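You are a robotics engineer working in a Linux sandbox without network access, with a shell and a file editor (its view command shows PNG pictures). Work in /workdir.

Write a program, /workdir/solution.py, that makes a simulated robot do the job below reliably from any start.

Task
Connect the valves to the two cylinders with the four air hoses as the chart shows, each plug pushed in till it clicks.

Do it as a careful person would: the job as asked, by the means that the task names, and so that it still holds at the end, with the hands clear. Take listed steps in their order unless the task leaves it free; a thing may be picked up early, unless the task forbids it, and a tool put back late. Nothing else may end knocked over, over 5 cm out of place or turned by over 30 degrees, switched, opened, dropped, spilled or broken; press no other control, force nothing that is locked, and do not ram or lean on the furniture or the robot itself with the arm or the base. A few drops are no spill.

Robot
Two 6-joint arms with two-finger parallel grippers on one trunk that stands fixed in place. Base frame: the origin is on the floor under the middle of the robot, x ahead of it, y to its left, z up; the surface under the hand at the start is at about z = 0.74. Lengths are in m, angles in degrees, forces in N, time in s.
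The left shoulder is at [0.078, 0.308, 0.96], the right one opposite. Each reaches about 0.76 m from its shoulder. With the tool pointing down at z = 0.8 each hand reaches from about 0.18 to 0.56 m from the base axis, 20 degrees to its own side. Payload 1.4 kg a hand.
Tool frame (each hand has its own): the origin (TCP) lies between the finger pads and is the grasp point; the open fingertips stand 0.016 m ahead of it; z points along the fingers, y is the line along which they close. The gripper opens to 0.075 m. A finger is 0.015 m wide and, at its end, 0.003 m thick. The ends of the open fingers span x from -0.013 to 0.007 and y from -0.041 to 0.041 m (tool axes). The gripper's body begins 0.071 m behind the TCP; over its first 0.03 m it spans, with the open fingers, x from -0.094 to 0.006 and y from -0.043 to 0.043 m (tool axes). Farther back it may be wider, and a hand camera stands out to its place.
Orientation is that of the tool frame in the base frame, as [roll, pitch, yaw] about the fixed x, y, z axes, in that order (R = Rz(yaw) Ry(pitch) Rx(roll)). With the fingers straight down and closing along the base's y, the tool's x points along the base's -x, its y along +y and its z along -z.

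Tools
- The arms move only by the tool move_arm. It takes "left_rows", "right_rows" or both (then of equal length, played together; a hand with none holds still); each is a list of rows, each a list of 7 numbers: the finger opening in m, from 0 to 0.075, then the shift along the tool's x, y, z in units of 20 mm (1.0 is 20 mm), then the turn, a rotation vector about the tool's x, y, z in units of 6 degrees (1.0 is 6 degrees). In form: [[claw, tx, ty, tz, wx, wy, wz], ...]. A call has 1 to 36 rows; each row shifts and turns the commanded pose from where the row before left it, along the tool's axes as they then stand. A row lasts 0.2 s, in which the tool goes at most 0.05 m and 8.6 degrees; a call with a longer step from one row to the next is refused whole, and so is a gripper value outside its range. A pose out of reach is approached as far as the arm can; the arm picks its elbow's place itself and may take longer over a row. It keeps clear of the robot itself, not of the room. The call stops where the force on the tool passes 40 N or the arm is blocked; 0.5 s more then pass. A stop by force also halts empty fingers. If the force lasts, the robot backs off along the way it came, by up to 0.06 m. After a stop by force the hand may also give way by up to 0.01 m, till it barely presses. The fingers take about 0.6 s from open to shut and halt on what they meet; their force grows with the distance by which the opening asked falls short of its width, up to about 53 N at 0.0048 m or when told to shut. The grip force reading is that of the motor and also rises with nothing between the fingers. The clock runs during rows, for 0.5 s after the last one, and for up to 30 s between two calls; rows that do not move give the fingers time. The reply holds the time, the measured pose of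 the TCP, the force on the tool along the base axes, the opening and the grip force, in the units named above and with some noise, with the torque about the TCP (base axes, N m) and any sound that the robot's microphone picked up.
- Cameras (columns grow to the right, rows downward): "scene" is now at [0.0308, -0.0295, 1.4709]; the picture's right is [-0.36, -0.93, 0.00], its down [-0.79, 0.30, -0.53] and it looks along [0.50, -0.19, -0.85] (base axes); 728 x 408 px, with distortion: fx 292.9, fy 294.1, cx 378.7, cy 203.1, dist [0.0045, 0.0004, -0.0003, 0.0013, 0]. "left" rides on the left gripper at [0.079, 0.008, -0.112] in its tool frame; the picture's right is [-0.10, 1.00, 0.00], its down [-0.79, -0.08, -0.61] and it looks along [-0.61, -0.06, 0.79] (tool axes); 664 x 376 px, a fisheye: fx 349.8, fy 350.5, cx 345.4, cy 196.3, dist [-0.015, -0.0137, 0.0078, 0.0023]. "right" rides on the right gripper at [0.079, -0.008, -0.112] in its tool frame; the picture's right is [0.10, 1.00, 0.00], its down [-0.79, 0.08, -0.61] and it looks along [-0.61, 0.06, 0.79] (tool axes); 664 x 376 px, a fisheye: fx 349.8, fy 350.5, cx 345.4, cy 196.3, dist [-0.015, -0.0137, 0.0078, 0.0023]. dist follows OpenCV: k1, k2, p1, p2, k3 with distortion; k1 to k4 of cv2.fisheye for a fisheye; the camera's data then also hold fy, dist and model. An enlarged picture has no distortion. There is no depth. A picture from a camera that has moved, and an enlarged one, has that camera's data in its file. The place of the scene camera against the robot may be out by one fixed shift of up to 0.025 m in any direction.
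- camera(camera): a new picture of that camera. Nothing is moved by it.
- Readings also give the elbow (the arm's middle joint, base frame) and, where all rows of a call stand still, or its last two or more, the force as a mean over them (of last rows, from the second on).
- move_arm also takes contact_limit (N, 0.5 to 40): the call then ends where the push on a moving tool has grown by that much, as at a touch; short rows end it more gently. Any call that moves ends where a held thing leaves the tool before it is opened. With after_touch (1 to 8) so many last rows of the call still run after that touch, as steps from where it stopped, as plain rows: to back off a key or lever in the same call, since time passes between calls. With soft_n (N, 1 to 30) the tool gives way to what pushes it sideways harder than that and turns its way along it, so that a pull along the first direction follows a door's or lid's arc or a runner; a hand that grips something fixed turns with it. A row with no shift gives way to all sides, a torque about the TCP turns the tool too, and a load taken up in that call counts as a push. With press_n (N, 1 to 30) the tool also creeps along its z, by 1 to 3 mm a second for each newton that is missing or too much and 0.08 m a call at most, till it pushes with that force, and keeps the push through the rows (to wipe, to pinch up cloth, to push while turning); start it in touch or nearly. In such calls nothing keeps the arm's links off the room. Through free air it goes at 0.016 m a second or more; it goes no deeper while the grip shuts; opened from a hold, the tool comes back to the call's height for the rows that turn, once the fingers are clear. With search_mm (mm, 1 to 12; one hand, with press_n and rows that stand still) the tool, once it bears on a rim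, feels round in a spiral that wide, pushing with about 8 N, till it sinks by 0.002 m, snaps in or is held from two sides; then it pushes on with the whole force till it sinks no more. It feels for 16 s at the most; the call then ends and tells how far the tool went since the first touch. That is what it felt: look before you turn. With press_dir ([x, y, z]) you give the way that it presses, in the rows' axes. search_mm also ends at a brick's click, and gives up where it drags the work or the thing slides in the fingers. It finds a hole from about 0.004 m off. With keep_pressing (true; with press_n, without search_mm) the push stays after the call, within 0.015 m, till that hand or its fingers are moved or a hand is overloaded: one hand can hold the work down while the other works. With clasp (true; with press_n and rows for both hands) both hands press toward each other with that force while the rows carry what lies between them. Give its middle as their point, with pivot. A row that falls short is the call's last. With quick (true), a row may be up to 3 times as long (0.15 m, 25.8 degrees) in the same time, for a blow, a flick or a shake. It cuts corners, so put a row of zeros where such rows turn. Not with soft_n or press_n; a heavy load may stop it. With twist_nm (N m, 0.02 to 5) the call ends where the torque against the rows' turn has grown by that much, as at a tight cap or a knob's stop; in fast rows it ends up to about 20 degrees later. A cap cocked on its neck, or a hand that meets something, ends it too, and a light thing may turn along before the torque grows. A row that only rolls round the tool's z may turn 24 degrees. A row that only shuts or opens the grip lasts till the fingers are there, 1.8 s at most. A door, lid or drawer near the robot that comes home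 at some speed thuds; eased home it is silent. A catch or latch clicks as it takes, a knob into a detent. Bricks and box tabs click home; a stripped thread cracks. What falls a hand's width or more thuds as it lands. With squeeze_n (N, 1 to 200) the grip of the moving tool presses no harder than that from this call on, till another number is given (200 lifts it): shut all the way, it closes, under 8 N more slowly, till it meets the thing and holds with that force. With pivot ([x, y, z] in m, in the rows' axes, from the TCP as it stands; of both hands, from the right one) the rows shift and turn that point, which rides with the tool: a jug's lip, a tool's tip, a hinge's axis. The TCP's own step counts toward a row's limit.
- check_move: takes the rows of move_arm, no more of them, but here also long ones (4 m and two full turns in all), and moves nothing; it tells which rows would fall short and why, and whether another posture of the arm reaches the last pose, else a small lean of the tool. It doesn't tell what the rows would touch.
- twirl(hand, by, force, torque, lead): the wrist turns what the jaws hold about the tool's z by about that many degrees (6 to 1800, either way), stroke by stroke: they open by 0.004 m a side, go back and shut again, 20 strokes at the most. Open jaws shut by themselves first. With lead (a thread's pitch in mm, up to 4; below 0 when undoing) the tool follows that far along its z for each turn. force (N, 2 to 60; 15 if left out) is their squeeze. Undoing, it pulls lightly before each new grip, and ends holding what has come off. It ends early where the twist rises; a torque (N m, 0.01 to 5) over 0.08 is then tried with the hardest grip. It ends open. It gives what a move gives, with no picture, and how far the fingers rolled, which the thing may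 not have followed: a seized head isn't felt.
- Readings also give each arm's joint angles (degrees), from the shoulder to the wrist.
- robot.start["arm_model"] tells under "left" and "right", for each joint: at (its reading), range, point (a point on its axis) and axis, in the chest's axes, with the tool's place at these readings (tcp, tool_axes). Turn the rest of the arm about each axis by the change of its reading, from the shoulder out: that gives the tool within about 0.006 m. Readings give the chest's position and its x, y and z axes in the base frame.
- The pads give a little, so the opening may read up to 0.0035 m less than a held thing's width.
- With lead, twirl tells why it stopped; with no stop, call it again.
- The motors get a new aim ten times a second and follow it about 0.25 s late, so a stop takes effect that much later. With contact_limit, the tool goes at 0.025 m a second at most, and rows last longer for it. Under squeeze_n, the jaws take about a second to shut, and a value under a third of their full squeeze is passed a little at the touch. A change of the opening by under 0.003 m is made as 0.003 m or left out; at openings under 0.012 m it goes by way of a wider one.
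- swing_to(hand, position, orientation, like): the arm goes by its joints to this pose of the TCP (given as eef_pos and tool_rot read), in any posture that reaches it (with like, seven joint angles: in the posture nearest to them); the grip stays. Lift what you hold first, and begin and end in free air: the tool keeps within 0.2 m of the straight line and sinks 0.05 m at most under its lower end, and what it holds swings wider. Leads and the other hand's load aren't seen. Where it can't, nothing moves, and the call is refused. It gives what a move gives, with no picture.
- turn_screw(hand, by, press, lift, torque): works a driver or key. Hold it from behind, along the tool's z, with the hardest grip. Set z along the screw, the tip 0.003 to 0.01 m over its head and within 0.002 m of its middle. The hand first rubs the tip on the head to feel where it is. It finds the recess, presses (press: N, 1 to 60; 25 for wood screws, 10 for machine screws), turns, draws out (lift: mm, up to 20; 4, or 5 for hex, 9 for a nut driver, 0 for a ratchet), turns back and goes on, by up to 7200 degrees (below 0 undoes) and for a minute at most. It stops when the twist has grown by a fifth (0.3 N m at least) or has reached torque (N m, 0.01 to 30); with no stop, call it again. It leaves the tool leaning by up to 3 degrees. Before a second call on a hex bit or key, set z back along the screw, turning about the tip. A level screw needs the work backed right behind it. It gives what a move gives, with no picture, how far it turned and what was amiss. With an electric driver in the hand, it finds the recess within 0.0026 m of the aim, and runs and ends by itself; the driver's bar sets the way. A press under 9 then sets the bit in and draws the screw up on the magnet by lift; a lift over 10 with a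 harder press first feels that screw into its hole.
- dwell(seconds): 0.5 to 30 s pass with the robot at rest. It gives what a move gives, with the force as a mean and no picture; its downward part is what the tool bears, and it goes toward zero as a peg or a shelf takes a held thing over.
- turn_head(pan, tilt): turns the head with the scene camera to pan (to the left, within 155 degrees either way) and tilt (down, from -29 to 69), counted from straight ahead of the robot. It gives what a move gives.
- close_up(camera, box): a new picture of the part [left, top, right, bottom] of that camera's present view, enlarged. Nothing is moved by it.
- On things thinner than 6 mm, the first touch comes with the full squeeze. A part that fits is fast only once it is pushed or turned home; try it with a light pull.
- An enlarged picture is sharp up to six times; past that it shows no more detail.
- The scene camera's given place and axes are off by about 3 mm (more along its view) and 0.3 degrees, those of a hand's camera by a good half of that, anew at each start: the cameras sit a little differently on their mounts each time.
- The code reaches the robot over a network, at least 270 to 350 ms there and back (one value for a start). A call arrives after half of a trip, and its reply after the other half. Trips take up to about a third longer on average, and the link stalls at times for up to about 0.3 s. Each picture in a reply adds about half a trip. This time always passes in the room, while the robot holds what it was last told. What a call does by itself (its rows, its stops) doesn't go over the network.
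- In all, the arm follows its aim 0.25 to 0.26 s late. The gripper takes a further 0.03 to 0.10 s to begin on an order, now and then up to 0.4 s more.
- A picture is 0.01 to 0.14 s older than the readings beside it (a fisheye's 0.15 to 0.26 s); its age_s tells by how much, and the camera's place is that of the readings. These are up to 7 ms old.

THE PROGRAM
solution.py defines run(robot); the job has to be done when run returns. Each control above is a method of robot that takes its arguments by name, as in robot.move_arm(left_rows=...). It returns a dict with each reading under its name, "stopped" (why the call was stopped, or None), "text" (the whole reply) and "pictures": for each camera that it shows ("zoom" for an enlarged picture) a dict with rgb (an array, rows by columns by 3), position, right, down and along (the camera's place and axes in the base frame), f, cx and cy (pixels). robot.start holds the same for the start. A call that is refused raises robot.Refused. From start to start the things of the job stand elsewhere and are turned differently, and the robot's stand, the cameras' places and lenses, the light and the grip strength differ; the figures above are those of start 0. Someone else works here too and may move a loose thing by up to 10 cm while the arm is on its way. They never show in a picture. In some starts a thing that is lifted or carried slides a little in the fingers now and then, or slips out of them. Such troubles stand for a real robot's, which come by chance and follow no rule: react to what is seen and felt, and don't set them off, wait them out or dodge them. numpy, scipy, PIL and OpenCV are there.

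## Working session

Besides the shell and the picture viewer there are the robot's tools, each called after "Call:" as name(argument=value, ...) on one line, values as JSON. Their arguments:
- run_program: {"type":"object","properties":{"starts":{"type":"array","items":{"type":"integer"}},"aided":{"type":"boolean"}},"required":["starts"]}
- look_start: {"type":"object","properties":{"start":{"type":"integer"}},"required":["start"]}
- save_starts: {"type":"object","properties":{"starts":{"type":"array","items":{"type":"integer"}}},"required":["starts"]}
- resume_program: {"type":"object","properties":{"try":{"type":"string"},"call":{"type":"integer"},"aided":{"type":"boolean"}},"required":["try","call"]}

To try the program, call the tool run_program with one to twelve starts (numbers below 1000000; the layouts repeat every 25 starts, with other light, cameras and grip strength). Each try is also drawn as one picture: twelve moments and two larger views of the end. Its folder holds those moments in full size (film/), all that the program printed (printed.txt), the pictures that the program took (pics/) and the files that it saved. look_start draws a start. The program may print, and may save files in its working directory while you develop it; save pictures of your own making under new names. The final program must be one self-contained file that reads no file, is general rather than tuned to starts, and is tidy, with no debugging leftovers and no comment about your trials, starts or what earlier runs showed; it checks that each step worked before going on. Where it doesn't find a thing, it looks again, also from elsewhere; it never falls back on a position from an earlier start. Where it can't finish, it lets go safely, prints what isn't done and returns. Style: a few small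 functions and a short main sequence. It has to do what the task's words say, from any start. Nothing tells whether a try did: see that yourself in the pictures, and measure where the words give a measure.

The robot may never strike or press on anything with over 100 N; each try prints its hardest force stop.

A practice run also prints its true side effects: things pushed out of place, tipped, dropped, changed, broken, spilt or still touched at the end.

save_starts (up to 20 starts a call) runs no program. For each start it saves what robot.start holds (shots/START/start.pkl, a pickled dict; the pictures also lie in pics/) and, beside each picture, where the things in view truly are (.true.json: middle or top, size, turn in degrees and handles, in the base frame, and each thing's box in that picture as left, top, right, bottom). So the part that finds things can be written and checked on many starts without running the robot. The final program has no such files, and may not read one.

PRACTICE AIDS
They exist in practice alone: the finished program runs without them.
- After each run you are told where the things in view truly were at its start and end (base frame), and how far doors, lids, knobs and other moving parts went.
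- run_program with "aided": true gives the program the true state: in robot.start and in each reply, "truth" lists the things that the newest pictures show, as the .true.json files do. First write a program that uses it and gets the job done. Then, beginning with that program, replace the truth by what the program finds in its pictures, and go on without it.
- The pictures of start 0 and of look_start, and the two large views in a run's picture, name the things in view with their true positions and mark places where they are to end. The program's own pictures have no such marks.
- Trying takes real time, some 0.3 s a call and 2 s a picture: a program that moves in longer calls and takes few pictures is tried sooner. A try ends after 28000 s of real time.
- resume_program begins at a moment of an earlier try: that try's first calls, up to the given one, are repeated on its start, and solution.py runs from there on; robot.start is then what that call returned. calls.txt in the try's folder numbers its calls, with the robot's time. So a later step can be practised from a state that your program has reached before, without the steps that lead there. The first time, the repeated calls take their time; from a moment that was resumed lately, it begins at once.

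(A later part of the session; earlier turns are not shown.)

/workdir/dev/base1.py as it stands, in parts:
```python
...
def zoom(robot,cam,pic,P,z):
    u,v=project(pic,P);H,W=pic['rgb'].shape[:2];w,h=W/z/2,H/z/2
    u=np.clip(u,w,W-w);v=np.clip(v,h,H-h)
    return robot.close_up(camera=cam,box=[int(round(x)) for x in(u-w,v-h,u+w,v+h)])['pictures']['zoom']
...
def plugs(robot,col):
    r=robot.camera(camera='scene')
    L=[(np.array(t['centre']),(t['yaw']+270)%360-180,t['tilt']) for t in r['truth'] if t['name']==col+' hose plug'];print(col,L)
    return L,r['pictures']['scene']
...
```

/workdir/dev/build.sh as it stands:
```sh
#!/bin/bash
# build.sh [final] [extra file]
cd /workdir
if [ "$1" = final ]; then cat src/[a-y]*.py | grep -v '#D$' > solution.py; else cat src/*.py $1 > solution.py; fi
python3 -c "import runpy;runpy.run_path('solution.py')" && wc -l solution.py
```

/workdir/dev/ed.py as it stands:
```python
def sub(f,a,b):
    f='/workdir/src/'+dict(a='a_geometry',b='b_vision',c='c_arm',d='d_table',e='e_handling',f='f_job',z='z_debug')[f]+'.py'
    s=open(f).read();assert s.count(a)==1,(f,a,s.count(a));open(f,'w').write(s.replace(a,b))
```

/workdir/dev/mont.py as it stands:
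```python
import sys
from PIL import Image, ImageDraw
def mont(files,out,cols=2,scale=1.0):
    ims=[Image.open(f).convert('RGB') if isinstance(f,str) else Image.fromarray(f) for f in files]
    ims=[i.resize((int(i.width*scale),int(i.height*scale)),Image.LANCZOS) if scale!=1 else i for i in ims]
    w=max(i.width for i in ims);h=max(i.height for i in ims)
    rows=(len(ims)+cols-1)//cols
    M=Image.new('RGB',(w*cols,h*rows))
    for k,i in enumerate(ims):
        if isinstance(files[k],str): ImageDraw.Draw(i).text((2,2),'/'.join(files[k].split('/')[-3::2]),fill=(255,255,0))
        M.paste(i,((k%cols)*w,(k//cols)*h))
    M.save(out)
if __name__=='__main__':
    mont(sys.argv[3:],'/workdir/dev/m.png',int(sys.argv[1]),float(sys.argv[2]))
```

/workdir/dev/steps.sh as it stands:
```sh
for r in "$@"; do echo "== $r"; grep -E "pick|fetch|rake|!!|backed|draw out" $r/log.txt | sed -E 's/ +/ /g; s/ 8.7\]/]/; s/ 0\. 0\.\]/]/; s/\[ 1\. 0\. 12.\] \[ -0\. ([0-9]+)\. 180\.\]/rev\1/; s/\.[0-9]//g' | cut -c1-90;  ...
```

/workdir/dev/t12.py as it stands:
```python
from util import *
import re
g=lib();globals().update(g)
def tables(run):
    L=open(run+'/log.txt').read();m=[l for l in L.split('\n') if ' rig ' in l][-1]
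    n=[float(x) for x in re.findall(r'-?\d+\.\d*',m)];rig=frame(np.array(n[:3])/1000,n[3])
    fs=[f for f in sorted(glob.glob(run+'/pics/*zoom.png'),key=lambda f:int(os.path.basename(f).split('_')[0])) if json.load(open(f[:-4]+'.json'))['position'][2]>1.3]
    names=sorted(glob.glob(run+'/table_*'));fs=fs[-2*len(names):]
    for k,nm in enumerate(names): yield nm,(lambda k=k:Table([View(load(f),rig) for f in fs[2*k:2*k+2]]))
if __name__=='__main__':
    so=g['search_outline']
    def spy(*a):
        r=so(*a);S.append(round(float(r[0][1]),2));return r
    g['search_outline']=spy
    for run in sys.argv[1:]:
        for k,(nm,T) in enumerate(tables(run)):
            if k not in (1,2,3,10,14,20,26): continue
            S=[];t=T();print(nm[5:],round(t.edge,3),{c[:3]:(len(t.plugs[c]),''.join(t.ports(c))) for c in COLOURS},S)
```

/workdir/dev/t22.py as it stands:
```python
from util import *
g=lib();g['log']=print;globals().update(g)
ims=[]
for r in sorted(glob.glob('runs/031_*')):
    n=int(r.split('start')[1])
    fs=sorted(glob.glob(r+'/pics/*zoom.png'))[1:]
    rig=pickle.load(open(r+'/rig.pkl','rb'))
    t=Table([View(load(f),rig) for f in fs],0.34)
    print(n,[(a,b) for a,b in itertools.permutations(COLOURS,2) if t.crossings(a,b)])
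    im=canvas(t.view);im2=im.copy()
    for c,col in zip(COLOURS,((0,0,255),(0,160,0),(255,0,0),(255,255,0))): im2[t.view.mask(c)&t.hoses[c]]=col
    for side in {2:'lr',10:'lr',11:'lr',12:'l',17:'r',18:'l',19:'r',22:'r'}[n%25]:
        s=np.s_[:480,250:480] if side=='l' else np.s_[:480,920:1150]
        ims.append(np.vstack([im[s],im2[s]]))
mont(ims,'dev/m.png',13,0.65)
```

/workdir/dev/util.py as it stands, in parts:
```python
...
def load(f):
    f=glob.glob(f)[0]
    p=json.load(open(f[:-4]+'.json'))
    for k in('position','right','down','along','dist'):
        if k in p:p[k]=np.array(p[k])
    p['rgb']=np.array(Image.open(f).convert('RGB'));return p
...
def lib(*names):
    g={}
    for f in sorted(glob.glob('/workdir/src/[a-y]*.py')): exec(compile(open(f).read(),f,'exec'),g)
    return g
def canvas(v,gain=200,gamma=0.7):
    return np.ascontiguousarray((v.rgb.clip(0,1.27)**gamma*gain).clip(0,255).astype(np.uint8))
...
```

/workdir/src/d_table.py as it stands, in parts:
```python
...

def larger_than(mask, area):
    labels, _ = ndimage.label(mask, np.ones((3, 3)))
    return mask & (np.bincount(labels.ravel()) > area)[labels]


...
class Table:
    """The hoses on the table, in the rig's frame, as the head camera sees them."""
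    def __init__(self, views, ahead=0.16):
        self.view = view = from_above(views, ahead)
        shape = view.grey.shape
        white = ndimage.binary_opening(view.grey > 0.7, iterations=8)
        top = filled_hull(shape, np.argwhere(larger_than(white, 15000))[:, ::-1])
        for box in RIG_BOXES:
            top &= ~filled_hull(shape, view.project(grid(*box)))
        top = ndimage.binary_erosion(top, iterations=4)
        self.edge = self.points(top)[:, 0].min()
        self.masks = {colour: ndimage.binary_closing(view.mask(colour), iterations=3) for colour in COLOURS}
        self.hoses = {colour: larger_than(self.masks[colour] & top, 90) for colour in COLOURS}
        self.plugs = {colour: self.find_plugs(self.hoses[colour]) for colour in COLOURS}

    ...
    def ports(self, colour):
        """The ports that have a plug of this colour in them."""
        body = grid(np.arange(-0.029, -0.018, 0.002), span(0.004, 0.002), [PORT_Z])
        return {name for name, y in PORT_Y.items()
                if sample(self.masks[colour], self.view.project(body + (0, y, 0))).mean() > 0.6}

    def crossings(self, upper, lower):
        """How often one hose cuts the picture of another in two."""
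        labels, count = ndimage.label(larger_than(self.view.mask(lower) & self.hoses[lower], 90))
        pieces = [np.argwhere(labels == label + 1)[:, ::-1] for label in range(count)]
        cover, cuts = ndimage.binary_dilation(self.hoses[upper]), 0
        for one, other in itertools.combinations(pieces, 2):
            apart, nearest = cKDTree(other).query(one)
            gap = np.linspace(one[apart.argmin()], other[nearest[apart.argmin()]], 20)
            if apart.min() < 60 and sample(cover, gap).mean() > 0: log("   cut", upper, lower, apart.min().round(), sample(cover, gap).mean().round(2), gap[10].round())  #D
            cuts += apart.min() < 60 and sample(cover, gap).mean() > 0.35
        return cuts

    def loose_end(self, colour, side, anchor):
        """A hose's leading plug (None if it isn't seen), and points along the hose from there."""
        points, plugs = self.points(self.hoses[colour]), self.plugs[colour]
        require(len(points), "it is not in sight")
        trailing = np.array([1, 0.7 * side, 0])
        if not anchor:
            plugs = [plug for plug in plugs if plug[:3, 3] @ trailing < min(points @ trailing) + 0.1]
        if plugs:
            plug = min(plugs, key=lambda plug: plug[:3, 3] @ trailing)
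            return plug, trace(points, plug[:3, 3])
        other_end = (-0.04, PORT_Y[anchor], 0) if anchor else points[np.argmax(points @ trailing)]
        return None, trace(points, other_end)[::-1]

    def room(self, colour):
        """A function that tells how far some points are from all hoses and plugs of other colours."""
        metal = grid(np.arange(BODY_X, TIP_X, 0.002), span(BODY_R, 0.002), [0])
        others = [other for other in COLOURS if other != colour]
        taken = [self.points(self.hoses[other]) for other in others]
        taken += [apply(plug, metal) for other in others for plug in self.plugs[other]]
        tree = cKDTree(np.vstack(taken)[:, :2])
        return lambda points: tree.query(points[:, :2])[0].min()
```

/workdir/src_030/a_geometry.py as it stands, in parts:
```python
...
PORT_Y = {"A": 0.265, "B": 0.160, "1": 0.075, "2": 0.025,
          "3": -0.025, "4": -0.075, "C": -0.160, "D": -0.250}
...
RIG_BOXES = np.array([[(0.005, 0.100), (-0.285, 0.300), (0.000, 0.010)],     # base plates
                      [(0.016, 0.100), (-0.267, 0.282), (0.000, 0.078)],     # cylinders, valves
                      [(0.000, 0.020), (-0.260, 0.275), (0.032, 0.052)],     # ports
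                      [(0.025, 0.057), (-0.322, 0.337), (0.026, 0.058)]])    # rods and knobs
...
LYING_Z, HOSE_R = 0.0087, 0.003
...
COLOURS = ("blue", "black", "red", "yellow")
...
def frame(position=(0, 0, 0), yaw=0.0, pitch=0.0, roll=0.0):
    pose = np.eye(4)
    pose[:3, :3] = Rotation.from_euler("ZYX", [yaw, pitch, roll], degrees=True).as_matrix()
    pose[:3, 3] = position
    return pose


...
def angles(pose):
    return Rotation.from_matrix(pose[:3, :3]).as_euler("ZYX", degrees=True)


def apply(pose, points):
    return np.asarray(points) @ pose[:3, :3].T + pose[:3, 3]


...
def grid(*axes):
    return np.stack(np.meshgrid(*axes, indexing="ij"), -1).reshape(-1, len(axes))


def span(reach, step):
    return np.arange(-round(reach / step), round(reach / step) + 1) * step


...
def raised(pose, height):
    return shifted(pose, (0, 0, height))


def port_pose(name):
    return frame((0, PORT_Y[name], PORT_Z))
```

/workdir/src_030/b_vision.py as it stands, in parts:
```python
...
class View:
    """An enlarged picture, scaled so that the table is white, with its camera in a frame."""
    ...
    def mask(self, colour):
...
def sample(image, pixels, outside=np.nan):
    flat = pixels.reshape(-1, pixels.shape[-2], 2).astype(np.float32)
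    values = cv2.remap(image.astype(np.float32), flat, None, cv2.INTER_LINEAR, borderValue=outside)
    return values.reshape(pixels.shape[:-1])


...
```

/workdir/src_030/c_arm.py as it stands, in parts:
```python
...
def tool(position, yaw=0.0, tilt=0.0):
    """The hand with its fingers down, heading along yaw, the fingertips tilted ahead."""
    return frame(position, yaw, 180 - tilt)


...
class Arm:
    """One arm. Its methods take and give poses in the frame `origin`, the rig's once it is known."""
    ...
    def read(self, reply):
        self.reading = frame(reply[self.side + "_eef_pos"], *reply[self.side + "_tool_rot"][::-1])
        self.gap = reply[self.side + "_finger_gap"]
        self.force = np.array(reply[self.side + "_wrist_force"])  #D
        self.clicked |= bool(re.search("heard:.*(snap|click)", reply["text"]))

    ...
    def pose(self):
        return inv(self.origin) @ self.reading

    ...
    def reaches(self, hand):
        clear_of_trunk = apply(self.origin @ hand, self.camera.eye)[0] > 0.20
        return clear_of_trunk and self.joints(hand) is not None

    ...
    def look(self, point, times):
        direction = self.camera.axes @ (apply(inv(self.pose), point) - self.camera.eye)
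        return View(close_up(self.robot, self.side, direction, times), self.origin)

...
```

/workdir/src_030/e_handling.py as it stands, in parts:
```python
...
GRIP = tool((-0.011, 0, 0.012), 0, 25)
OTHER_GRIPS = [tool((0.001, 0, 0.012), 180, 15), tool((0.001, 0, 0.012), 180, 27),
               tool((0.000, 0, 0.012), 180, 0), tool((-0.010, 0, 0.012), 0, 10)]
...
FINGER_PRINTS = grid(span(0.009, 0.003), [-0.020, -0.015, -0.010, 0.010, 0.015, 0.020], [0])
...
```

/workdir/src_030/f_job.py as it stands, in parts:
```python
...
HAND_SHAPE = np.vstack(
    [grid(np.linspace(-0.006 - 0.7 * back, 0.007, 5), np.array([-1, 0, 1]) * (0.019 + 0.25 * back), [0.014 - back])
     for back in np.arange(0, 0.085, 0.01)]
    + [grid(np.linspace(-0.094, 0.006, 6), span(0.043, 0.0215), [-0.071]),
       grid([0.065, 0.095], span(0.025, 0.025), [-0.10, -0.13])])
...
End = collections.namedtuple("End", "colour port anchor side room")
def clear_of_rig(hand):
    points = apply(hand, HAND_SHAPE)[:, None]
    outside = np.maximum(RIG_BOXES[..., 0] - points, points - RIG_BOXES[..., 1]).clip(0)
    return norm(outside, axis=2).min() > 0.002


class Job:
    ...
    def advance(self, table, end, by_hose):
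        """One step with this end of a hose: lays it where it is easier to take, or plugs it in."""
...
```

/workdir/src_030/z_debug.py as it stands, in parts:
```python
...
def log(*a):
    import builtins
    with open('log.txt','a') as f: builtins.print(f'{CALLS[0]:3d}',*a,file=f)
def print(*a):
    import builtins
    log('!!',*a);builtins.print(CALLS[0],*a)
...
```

View /workdir/dev/m.png

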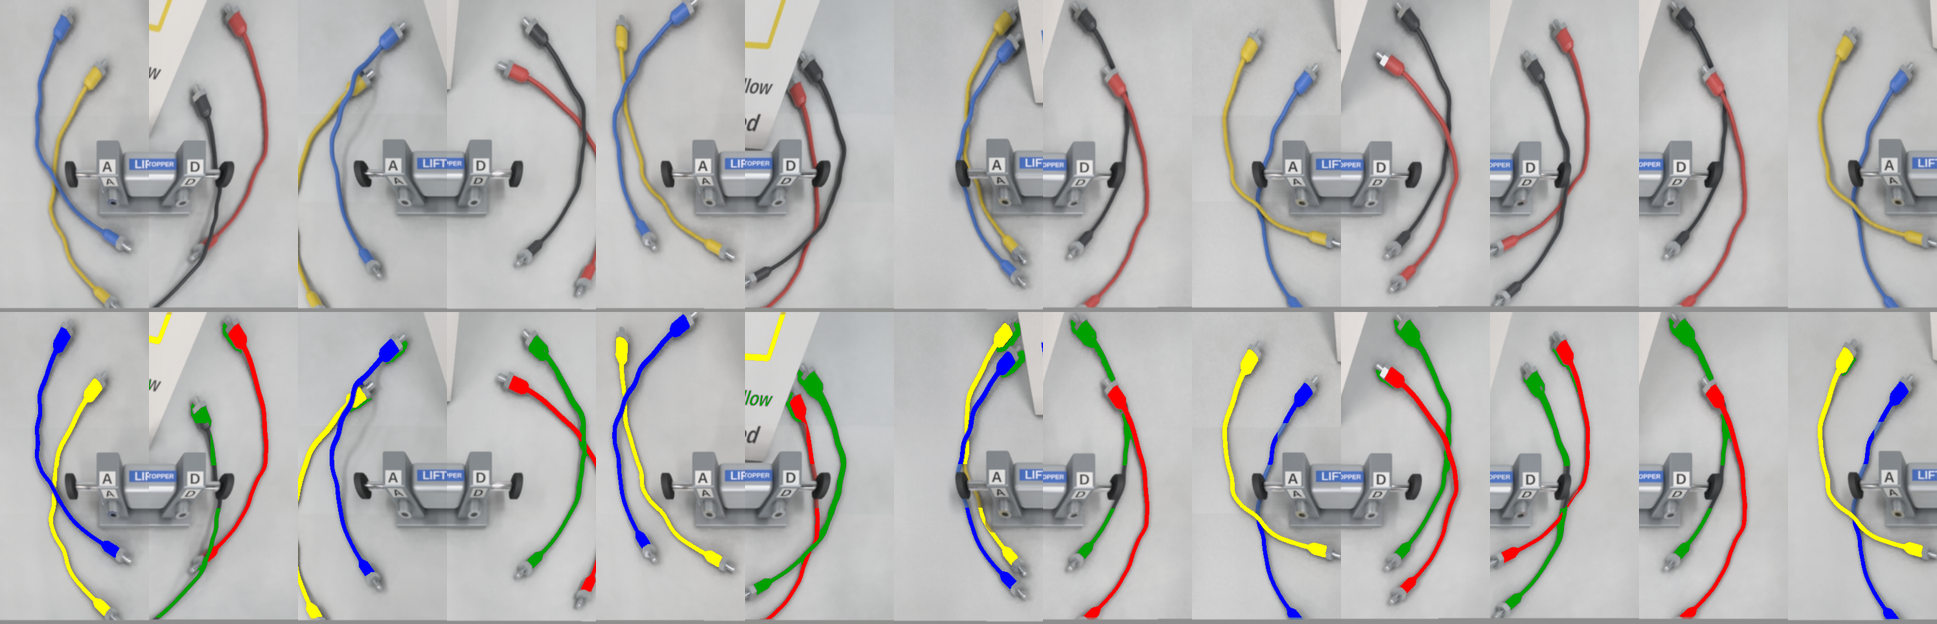

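```bash
cd /workdir/dev && python3 - <<'EOF'
from ed import sub
sub('d','''ndimage.label(larger_than(self.view.mask(lower) & self.hoses[lower], 90))''','''ndimage.label(larger_than(ndimage.binary_opening(self.view.mask(lower)), 60))''')
EOF
cd ..; python3 dev/t22.py; cat > dev/t23.py <<'EOF'
from util import *
g=lib();g['log']=print;globals().update(g)
ims=[]
for n in (119,142,110,112):
    r=f'runs/031_start{n}'
    fs=sorted(glob.glob(r+'/pics/*zoom.png'))
    rig=pickle.load(open(r+'/rig.pkl','rb'))
    for ff in (fs[:1],fs[1:]):
        t=Table([View(load(f),rig) for f in ff]);im=canvas(t.view);im[t.hoses['black']]=(0,200,0);ims.append(im)
mont(ims,'dev/m.png',2,0.6)
EOF
python3 dev/t23.py
```

```text
   cut blue yellow 14.0 0.69 [333. 274.]
102 [('blue', 'yellow')]
   cut blue yellow 9.0 0.84 [333. 132.]
   cut black red 13.0 0.92 [1132.  202.]
110 [('blue', 'yellow'), ('black', 'red')]
   cut blue yellow 18.0 0.74 [294. 136.]
   cut black red 19.0 0.91 [1023.  363.]
   cut red black 53.0 0.52 [1025.  225.]
111 [('blue', 'yellow'), ('black', 'red'), ('red', 'black')]
   cut blue yellow 16.0 0.72 [362. 191.]
   cut black blue 45.0 0.33 [457.  71.]
112 [('blue', 'yellow')]
   cut red black 52.0 0.7 [1035.  132.]
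117 [('red', 'black')]
   cut yellow blue 10.0 0.86 [352. 317.]
118 [('yellow', 'blue')]
   cut red black 14.0 0.83 [1084.  208.]
119 [('red', 'black')]
   cut black red 14.0 0.93 [1035.  304.]
122 [('black', 'red')]
   cut blue black 49.0 0.3 [313.  84.]
   cut red black 55.0 0.7 [1038.  132.]
142 [('red', 'black')]
   cut yellow blue 12.0 0.79 [351. 316.]
143 [('yellow', 'blue')]
```

View /workdir/dev/m.png

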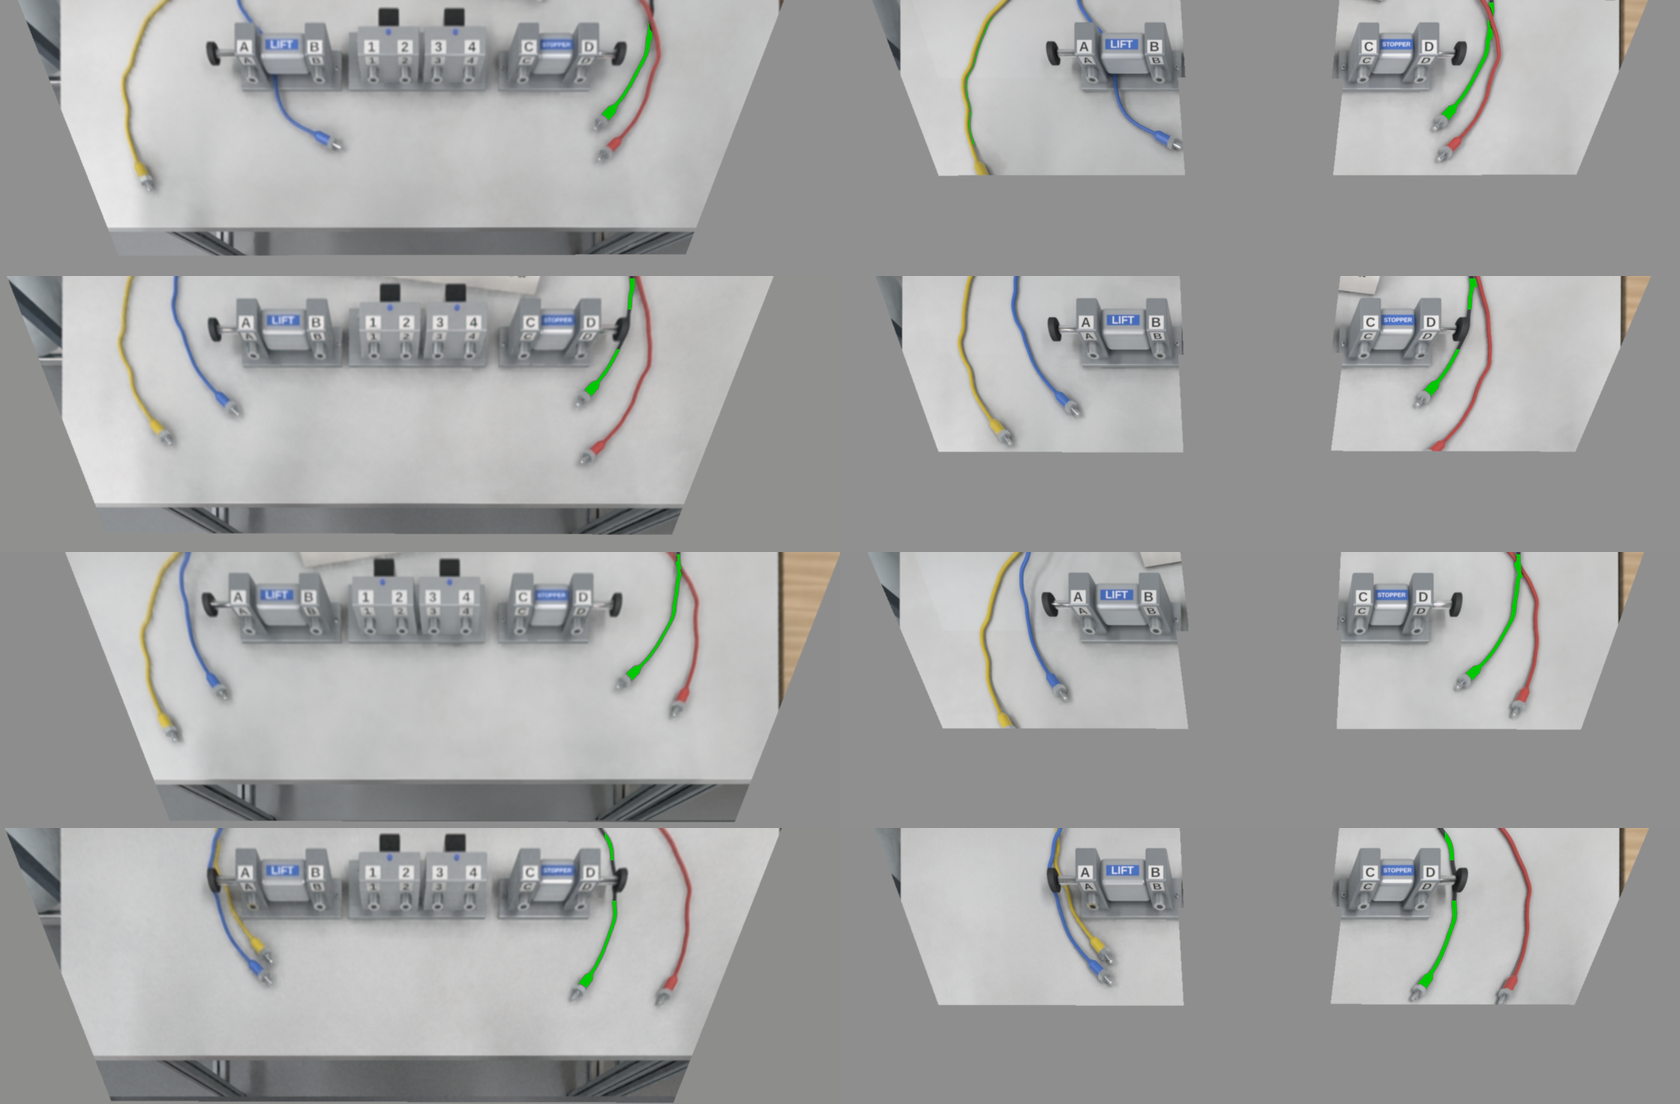

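```bash
cd /workdir/dev && python3 - <<'EOF'
from ed import sub
s=open('../src/d_table.py').read()
a=s.index('    def crossings');b=s.index('    def loose_end')
s=s[:a]+'''    def cover(self, upper, lower):
        """The largest share of a gap in one hose's picture that is filled by another hose."""
        labels, count = ndimage.label(larger_than(self.masks[lower], 60))
        pieces = [np.argwhere(labels == label + 1)[:, ::-1] for label in range(count)]
        over, shares = ndimage.binary_dilation(self.hoses[upper]), [0]
        for one, other in itertools.combinations(pieces, 2):
            apart, nearest = cKDTree(other).query(one)
            if apart.min() < 70:
                gap = np.linspace(one[apart.argmin()], other[nearest[apart.argmin()]])
                shares.append(sample(over, gap).mean())
        return max(shares)

    def order(self):
        """The colours in an order in which no hose is drawn out from under another."""
        order = list(COLOURS)
        for early, late in itertools.combinations(COLOURS, 2):
            if self.cover(late, early) > max(0.55, self.cover(early, late)):
                order.remove(early)
                order.insert(order.index(late) + 1, early)
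        log("order", order)  #D
        return order

'''+s[b:]
open('../src/d_table.py','w').write(s)
sub('d','''        self.masks = {colour: ndimage.binary_closing(view.mask(colour), iterations=3) for colour in COLOURS}
''','''        self.masks = {colour: smoothed(view.mask(colour)) for colour in COLOURS}
''')
sub('d','''def larger_than(''','''def smoothed(mask):
    return ndimage.binary_closing(ndimage.binary_opening(mask), iterations=2)


def larger_than(''')
sub('d','''        """A function that tells how far some points are from all hoses and plugs of other colours."""
''','''        """A function that tells how far some points are from the rig and the other hoses."""
''')
sub('d','''        tree = cKDTree(np.vstack(taken)[:, :2])
''','''        taken += [grid(np.arange(0, 0.07, 0.005), np.arange(*RIG_BOXES[0, 1], 0.005), [0])]
        tree = cKDTree(np.vstack(taken)[:, :2])
''')
EOF
cd ..; sed -i 's/print(n,\[(a,b) for.*/print(n,t.order(),[(a,b,round(float(t.cover(a,b)),2)) for a,b in itertools.permutations(COLOURS,2) if t.cover(a,b)>0.2])/' dev/t22.py; python3 dev/t22.py | grep -v ^order
cat > dev/t24.py <<'EOF'
# compare Table of src_030 with current
from t12 import *
import t12
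old={}
for f in sorted(glob.glob('/workdir/src_030/[a-y]*.py')): exec(open(f).read(),old)
new=t12.Table
for run in sorted(glob.glob(sys.argv[1])):
    for k,(nm,T) in enumerate(tables(run)):
        if k%3!=2: continue
        t12.Table=old['Table'];a=T();t12.Table=new;b=T()
        d=[(c,round(b.hoses[c].sum()/max(1,a.hoses[c].sum()),2),len(a.plugs[c]),len(b.plugs[c]),a.ports(c),b.ports(c)) for c in COLOURS if abs(b.hoses[c].sum()-a.hoses[c].sum())>0.07*a.hoses[c].sum() or len(a.plugs[c])!=len(b.plugs[c]) or a.ports(c)!=b.ports(c)]
        if d or abs(a.edge-b.edge)>0.003: print(nm,d,a.edge,b.edge)
EOF
time python3 dev/t24.py 'runs/030*'
```

```text
102 ['blue', 'black', 'red', 'yellow'] [('blue', 'yellow', 0.71)]
110 ['blue', 'black', 'red', 'yellow'] [('blue', 'yellow', 0.87), ('black', 'red', 0.94)]
111 ['blue', 'black', 'red', 'yellow'] [('blue', 'yellow', 0.76), ('black', 'red', 0.93), ('red', 'black', 0.53)]
112 ['blue', 'black', 'red', 'yellow'] [('blue', 'yellow', 0.74), ('black', 'blue', 0.32)]
117 ['blue', 'red', 'black', 'yellow'] [('red', 'black', 0.73)]
118 ['black', 'red', 'yellow', 'blue'] [('yellow', 'blue', 0.89)]
119 ['blue', 'red', 'black', 'yellow'] [('red', 'black', 0.86)]
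122 ['blue', 'black', 'red', 'yellow'] [('black', 'red', 0.94)]
142 ['blue', 'red', 'black', 'yellow'] [('blue', 'black', 0.31), ('red', 'black', 0.71)]
143 ['black', 'red', 'yellow', 'blue'] [('yellow', 'blue', 0.82)]
real	1m58.429s
user	2m8.340s
sys	0m4.421s
```

```bash
cd /workdir/dev && python3 - <<'EOF'
from ed import sub
sub('f','''HOSE_GRIPS = [tool((0, 0, 0.008), yaw, 10) for yaw in (180, 0)]''','''HOSE_GRIPS = [tool((0, 0, 0.008), yaw, tilt) for tilt in (10, 30) for yaw in (180, 0)]''')
sub('f','''def clear_of_rig(hand):
    points = apply(hand, HAND_SHAPE)[:, None]
    outside = np.maximum(RIG_BOXES[..., 0] - points, points - RIG_BOXES[..., 1]).clip(0)
''','''def clear_of_rig(hand, plugged):
    boxes = np.array([*RIG_BOXES, *(SEATED_BOX + port_pose(name)[:3, 3:] for name in plugged)])
    points = apply(hand, HAND_SHAPE)[:, None]
    outside = np.maximum(boxes[..., 0] - points, points - boxes[..., 1]).clip(0)
''')
sub('a','''TABLE_Z = 0.74
''','''SEATED_BOX = np.array([(-0.05, 0), (-0.009, 0.009), (-0.009, 0.009)])       # a plug in its port
TABLE_Z = 0.74
''')
sub('f','''        return ((arm, grip) for grip in grips for arm in arms if clear_of_rig(plug @ grip)
''','''        return ((arm, grip) for grip in grips for arm in arms
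                if clear_of_rig(plug @ grip, self.plugged)
''')
sub('f','''        x, turn = (-0.12, 45) if end.anchor else (-0.11, 10) if grip is GRIP else (-0.165, 120)
        y = PORT_Y[end.anchor] - end.side * 0.27 if end.anchor else 0
''','''        if end.anchor:
            x, y, turn = -0.12, PORT_Y[end.anchor] - end.side * (0.27 - behind), 45
        elif behind and end.side * arm.pose[1, 3] > 0.22:       # beside the rig
            x, y, turn = -0.09 + 0.8 * behind, end.side * 0.40, 150
        elif grip is GRIP:                                      # where either arm can take it
            x, y, turn = -0.075, -end.side * 0.02, 20
        else:
            x, y, turn = -0.165, end.side * behind, 120
''')
sub('f','''            return (norm(place[:2, 3] - (x, y + end.side * behind))
''','''            return (norm(place[:2, 3] - (x, y))
''')
sub('f','''                    and all(arm.reaches(raised(place @ grip, height)) for height in (0, 0.1))
                    and taker.reaches(place @ GRIP))

        places = [frame((x, y + dy, LYING_Z), -end.side * turn) for x, dy, turn
                  in grid(np.arange(-0.18, -0.07, 0.015), span(0.16, 0.01), range(10, 170, 10))]
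''','''                    and clear_of_rig(place @ grip, self.plugged)
                    and all(arm.reaches(raised(place @ grip, height)) for height in (0, 0.1))
                    and (turn > 120 or taker.reaches(place @ GRIP)))

        places = [frame((x + dx, y + dy, LYING_Z), -end.side * yaw) for dx, dy, yaw
                  in grid(span(0.06, 0.015), span(0.16, 0.01), range(10, 170, 10)) if x + dx > -0.19]
''')
sub('f','''    def arms_for(self''','''    def order(self):
        places = grid([0, 0.18], [0.36, -0.36], [0])
        return Table([self.look(place, 0.45) for place in places], ahead=0.34).order()

    def arms_for(self''')
sub('f','''        for colour in COLOURS:
            job.connect''','''        for colour in job.order():
            job.connect''')
sub('e','''    if covered:     # draw the tip out from under the other hose before it is lifted''','''    if covered:     # draw the tip out from under the rig or another hose before it is lifted''')
EOF
cd ..; dev/build.sh; cat > dev/t25.py <<'EOF'
# what would advance() do on a saved table
from t12 import *
g['log']=print;g['show']=lambda p: f"{(p[:3,3]*1000).round(1)} {angles(p).round(1)}"
class R: pass
r=R();r.start=pickle.load(open('shots/1/start.pkl','rb'))
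def plan(run,k,colour,port,other,anchor,plugged,by_hose=False):
    L=open(run+'/log.txt').read();m=[l for l in L.split('\n') if ' rig ' in l][-1]
    n=[float(x) for x in re.findall(r'-?\d+\.\d*',m)];rig=frame(np.array([0.477,n[1]/1000,0.74]),n[3])
    job=Job(r);job.plugged=set(plugged)
    for a in job.arms:a.origin=rig
    nm,T=list(tables(run))[k];t=T();print(nm)
    def ph(arm,hand): arm.reading=rig@hand
    g['pick_hose']=ph;g['pick_plug']=lambda arm,c,p,gr,room:ph(arm,p@gr)
    g['carry']=g['set_down']=g['plug_in']=lambda *a:None
    job.advance(t,End(colour,port,anchor,np.sign(PORT_Y[other]-PORT_Y[port]),t.room(colour)),by_hose)
if __name__=='__main__':
    plan('runs/030_start12',13,'yellow','D','3',None,'AB124C')
    plan('runs/030_start2',0,'blue','1','A',None,'')
    plan('runs/030_start10',0,'blue','1','A',None,'',True)
    plan('runs/030_start10',0,'red','4','C',None,'',True)
    for s in (10,22,2,11):
      for k in(-5,-4,-3): plan(f'runs/030_start{s}',k,'yellow','D','3',None,'AB124C')
EOF
time python3 dev/t25.py
```

```text
1092 solution.py
runs/030_start12/table_0257.jpgTraceback (most recent call last):
  File "/workdir/dev/t25.py", line 17, in <module>
    plan('runs/030_start12',13,'yellow','D','3',None,'AB124C')
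    ~~~~^^^^^^^^^^^^^^^^^^^^^^^^^^^^^^^^^^^^^^^^^^^^^^^^^^^^^^
  File "/workdir/dev/t25.py", line 15, in plan
    job.advance(t,End(colour,port,anchor,np.sign(PORT_Y[other]-PORT_Y[port]),t.room(colour)),by_hose)
    ~~~~~~~~~~~^^^^^^^^^^^^^^^^^^^^^^^^^^^^^^^^^^^^^^^^^^^^^^^^^^^^^^^^^^^^^^^^^^^^^^^^^^^^^^^^^^^^^^
  File "/workdir/src/f_job.py", line 188, in advance
    return self.rake(end, path) if hangs else self.fetch(end, path)
                                              ~~~~~~~~~~^^^^^^^^^^^
  File "/workdir/src/f_job.py", line 141, in fetch
    raise Setback("it can't be gripped")
Setback: it can't be gripped

real	0m2.004s
user	0m2.010s
sys	0m0.235s
```

```bash
cd /workdir && cat > dev/t26.py <<'EOF'
from t25 import *
show=g['show']
def clearance(hand,plugged):
    boxes = np.array([*RIG_BOXES, *(SEATED_BOX + port_pose(name)[:3, 3:] for name in plugged)])
    points = apply(hand, HAND_SHAPE)[:, None]
    outside = norm(np.maximum(boxes[..., 0] - points, points - boxes[..., 1]).clip(0),axis=2)
    i,j=np.unravel_index(outside.argmin(),outside.shape)
    return f'{outside.min()*1000:.0f}/{j}'
nm,T=list(tables('runs/030_start12'))[13];t=T()
L=Arm(r,'left');L.origin=frame((0.477,-0.03,0.74))
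plug,path=t.loose_end('yellow',1,None);print(show(plug),path[[0,-1]],len(path))
room=t.room('yellow')
print([clearance(plug@gr,'A') for gr in [GRIP,*OTHER_GRIPS]])
along = np.r_[0, norm(np.diff(path, axis=0), axis=1).cumsum()]
for behind in np.arange(0.02, min(along[-1] - 0.01, 0.26), 0.01):
    front, here, back = interp1d(along, path, axis=0)(behind + span(0.01, 0.01))
    hold = frame((*here[:2], LYING_Z), np.degrees(np.arctan2(*(front - back)[1::-1])))
    print(round(behind,2),show(hold),round(room(apply(hold,FINGER_PRINTS)),3),[(clearance(hold@gr,'A'),L.reaches(hold@gr),L.reaches(raised(hold@gr,0.12))) for gr in [tool((0,0,0.008),180,k) for k in (10,30,45)]])
cv2.imwrite('dev/m.png',cv2.resize(cv2.imread(nm)[:400,200:700],None,fx=2,fy=2))
EOF
python3 dev/t26.py
```

```text
[-54.  283.5   8.7] [-145.    0.    0.] [[-0.0529  0.2842  0.003 ]
 [ 0.0317  0.3241  0.003 ]] 18
['0/4', '0/4', '0/4', '0/4', '0/4']
0.02 [-36.3 295.2   8.7] [-149.5    0.     0. ] 0.0 [('0/4', True, True), ('0/4', True, True), ('0/4', True, True)]
0.03 [-27.6 300.2   8.7] [-150.4    0.     0. ] 0.0 [('0/4', True, True), ('0/4', True, True), ('0/4', True, True)]
0.04 [-18.9 305.1   8.7] [-151.5    0.     0. ] 0.002 [('0/4', True, True), ('0/4', True, True), ('0/4', True, True)]
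0.05 [-10.1 309.8   8.7] [-152.2    0.     0. ] 0.0 [('0/0', True, True), ('0/0', True, True), ('0/0', True, True)]
0.06 [ -1.2 314.4   8.7] [-154.7    0.     0. ] 0.0 [('0/0', True, True), ('0/0', True, True), ('0/0', True, True)]
0.07 [  8.  318.3   8.7] [-159.6    0.     0. ] 0.002 [('0/0', True, True), ('0/0', True, True), ('0/0', True, True)]
0.08 [ 17.5 321.3   8.7] [-165.5    0.     0. ] 0.005 [('0/3', True, True), ('0/0', True, True), ('0/0', True, True)]
```

View /workdir/dev/m.png

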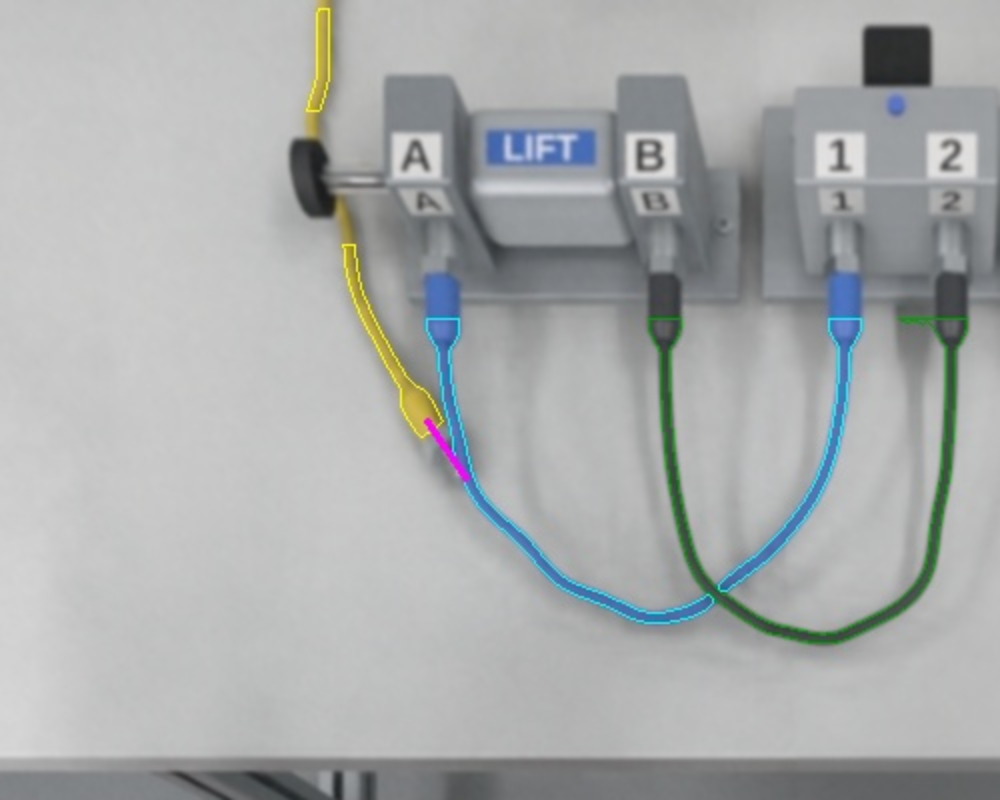

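```bash
cd /workdir && sh dev/steps.sh runs/030_start12 | head -8; python3 - <<'EOF'
import sys;sys.path.insert(0,'dev')
from util import *
ims=[]
for s in (12,2,11,18):
    fs=sorted(glob.glob(f'runs/030_start{s}/table_*'))[:6]
    ims+=[cv2.imread(f)[:400,230:730,::-1] for f in fs]
mont(ims,'dev/m.png',6,0.62)
EOF
```

```text
== runs/030_start12
 14 pick blue left [-79 267] [-135.] rev15 for 1
 28 pick blue left [-153 -7.] [-100.] fwd for 1
 58 pick blue left [-36 262] [5.] fwd for A
 90 pick black right [-102 -270] [145.] rev15 for B
104 pick black right [-166 -1] [100.] fwd for B
118 pick black left [-113 11] [30.] fwd for B
148 pick black right [-96 -81] [-40.] fwd for 2
```

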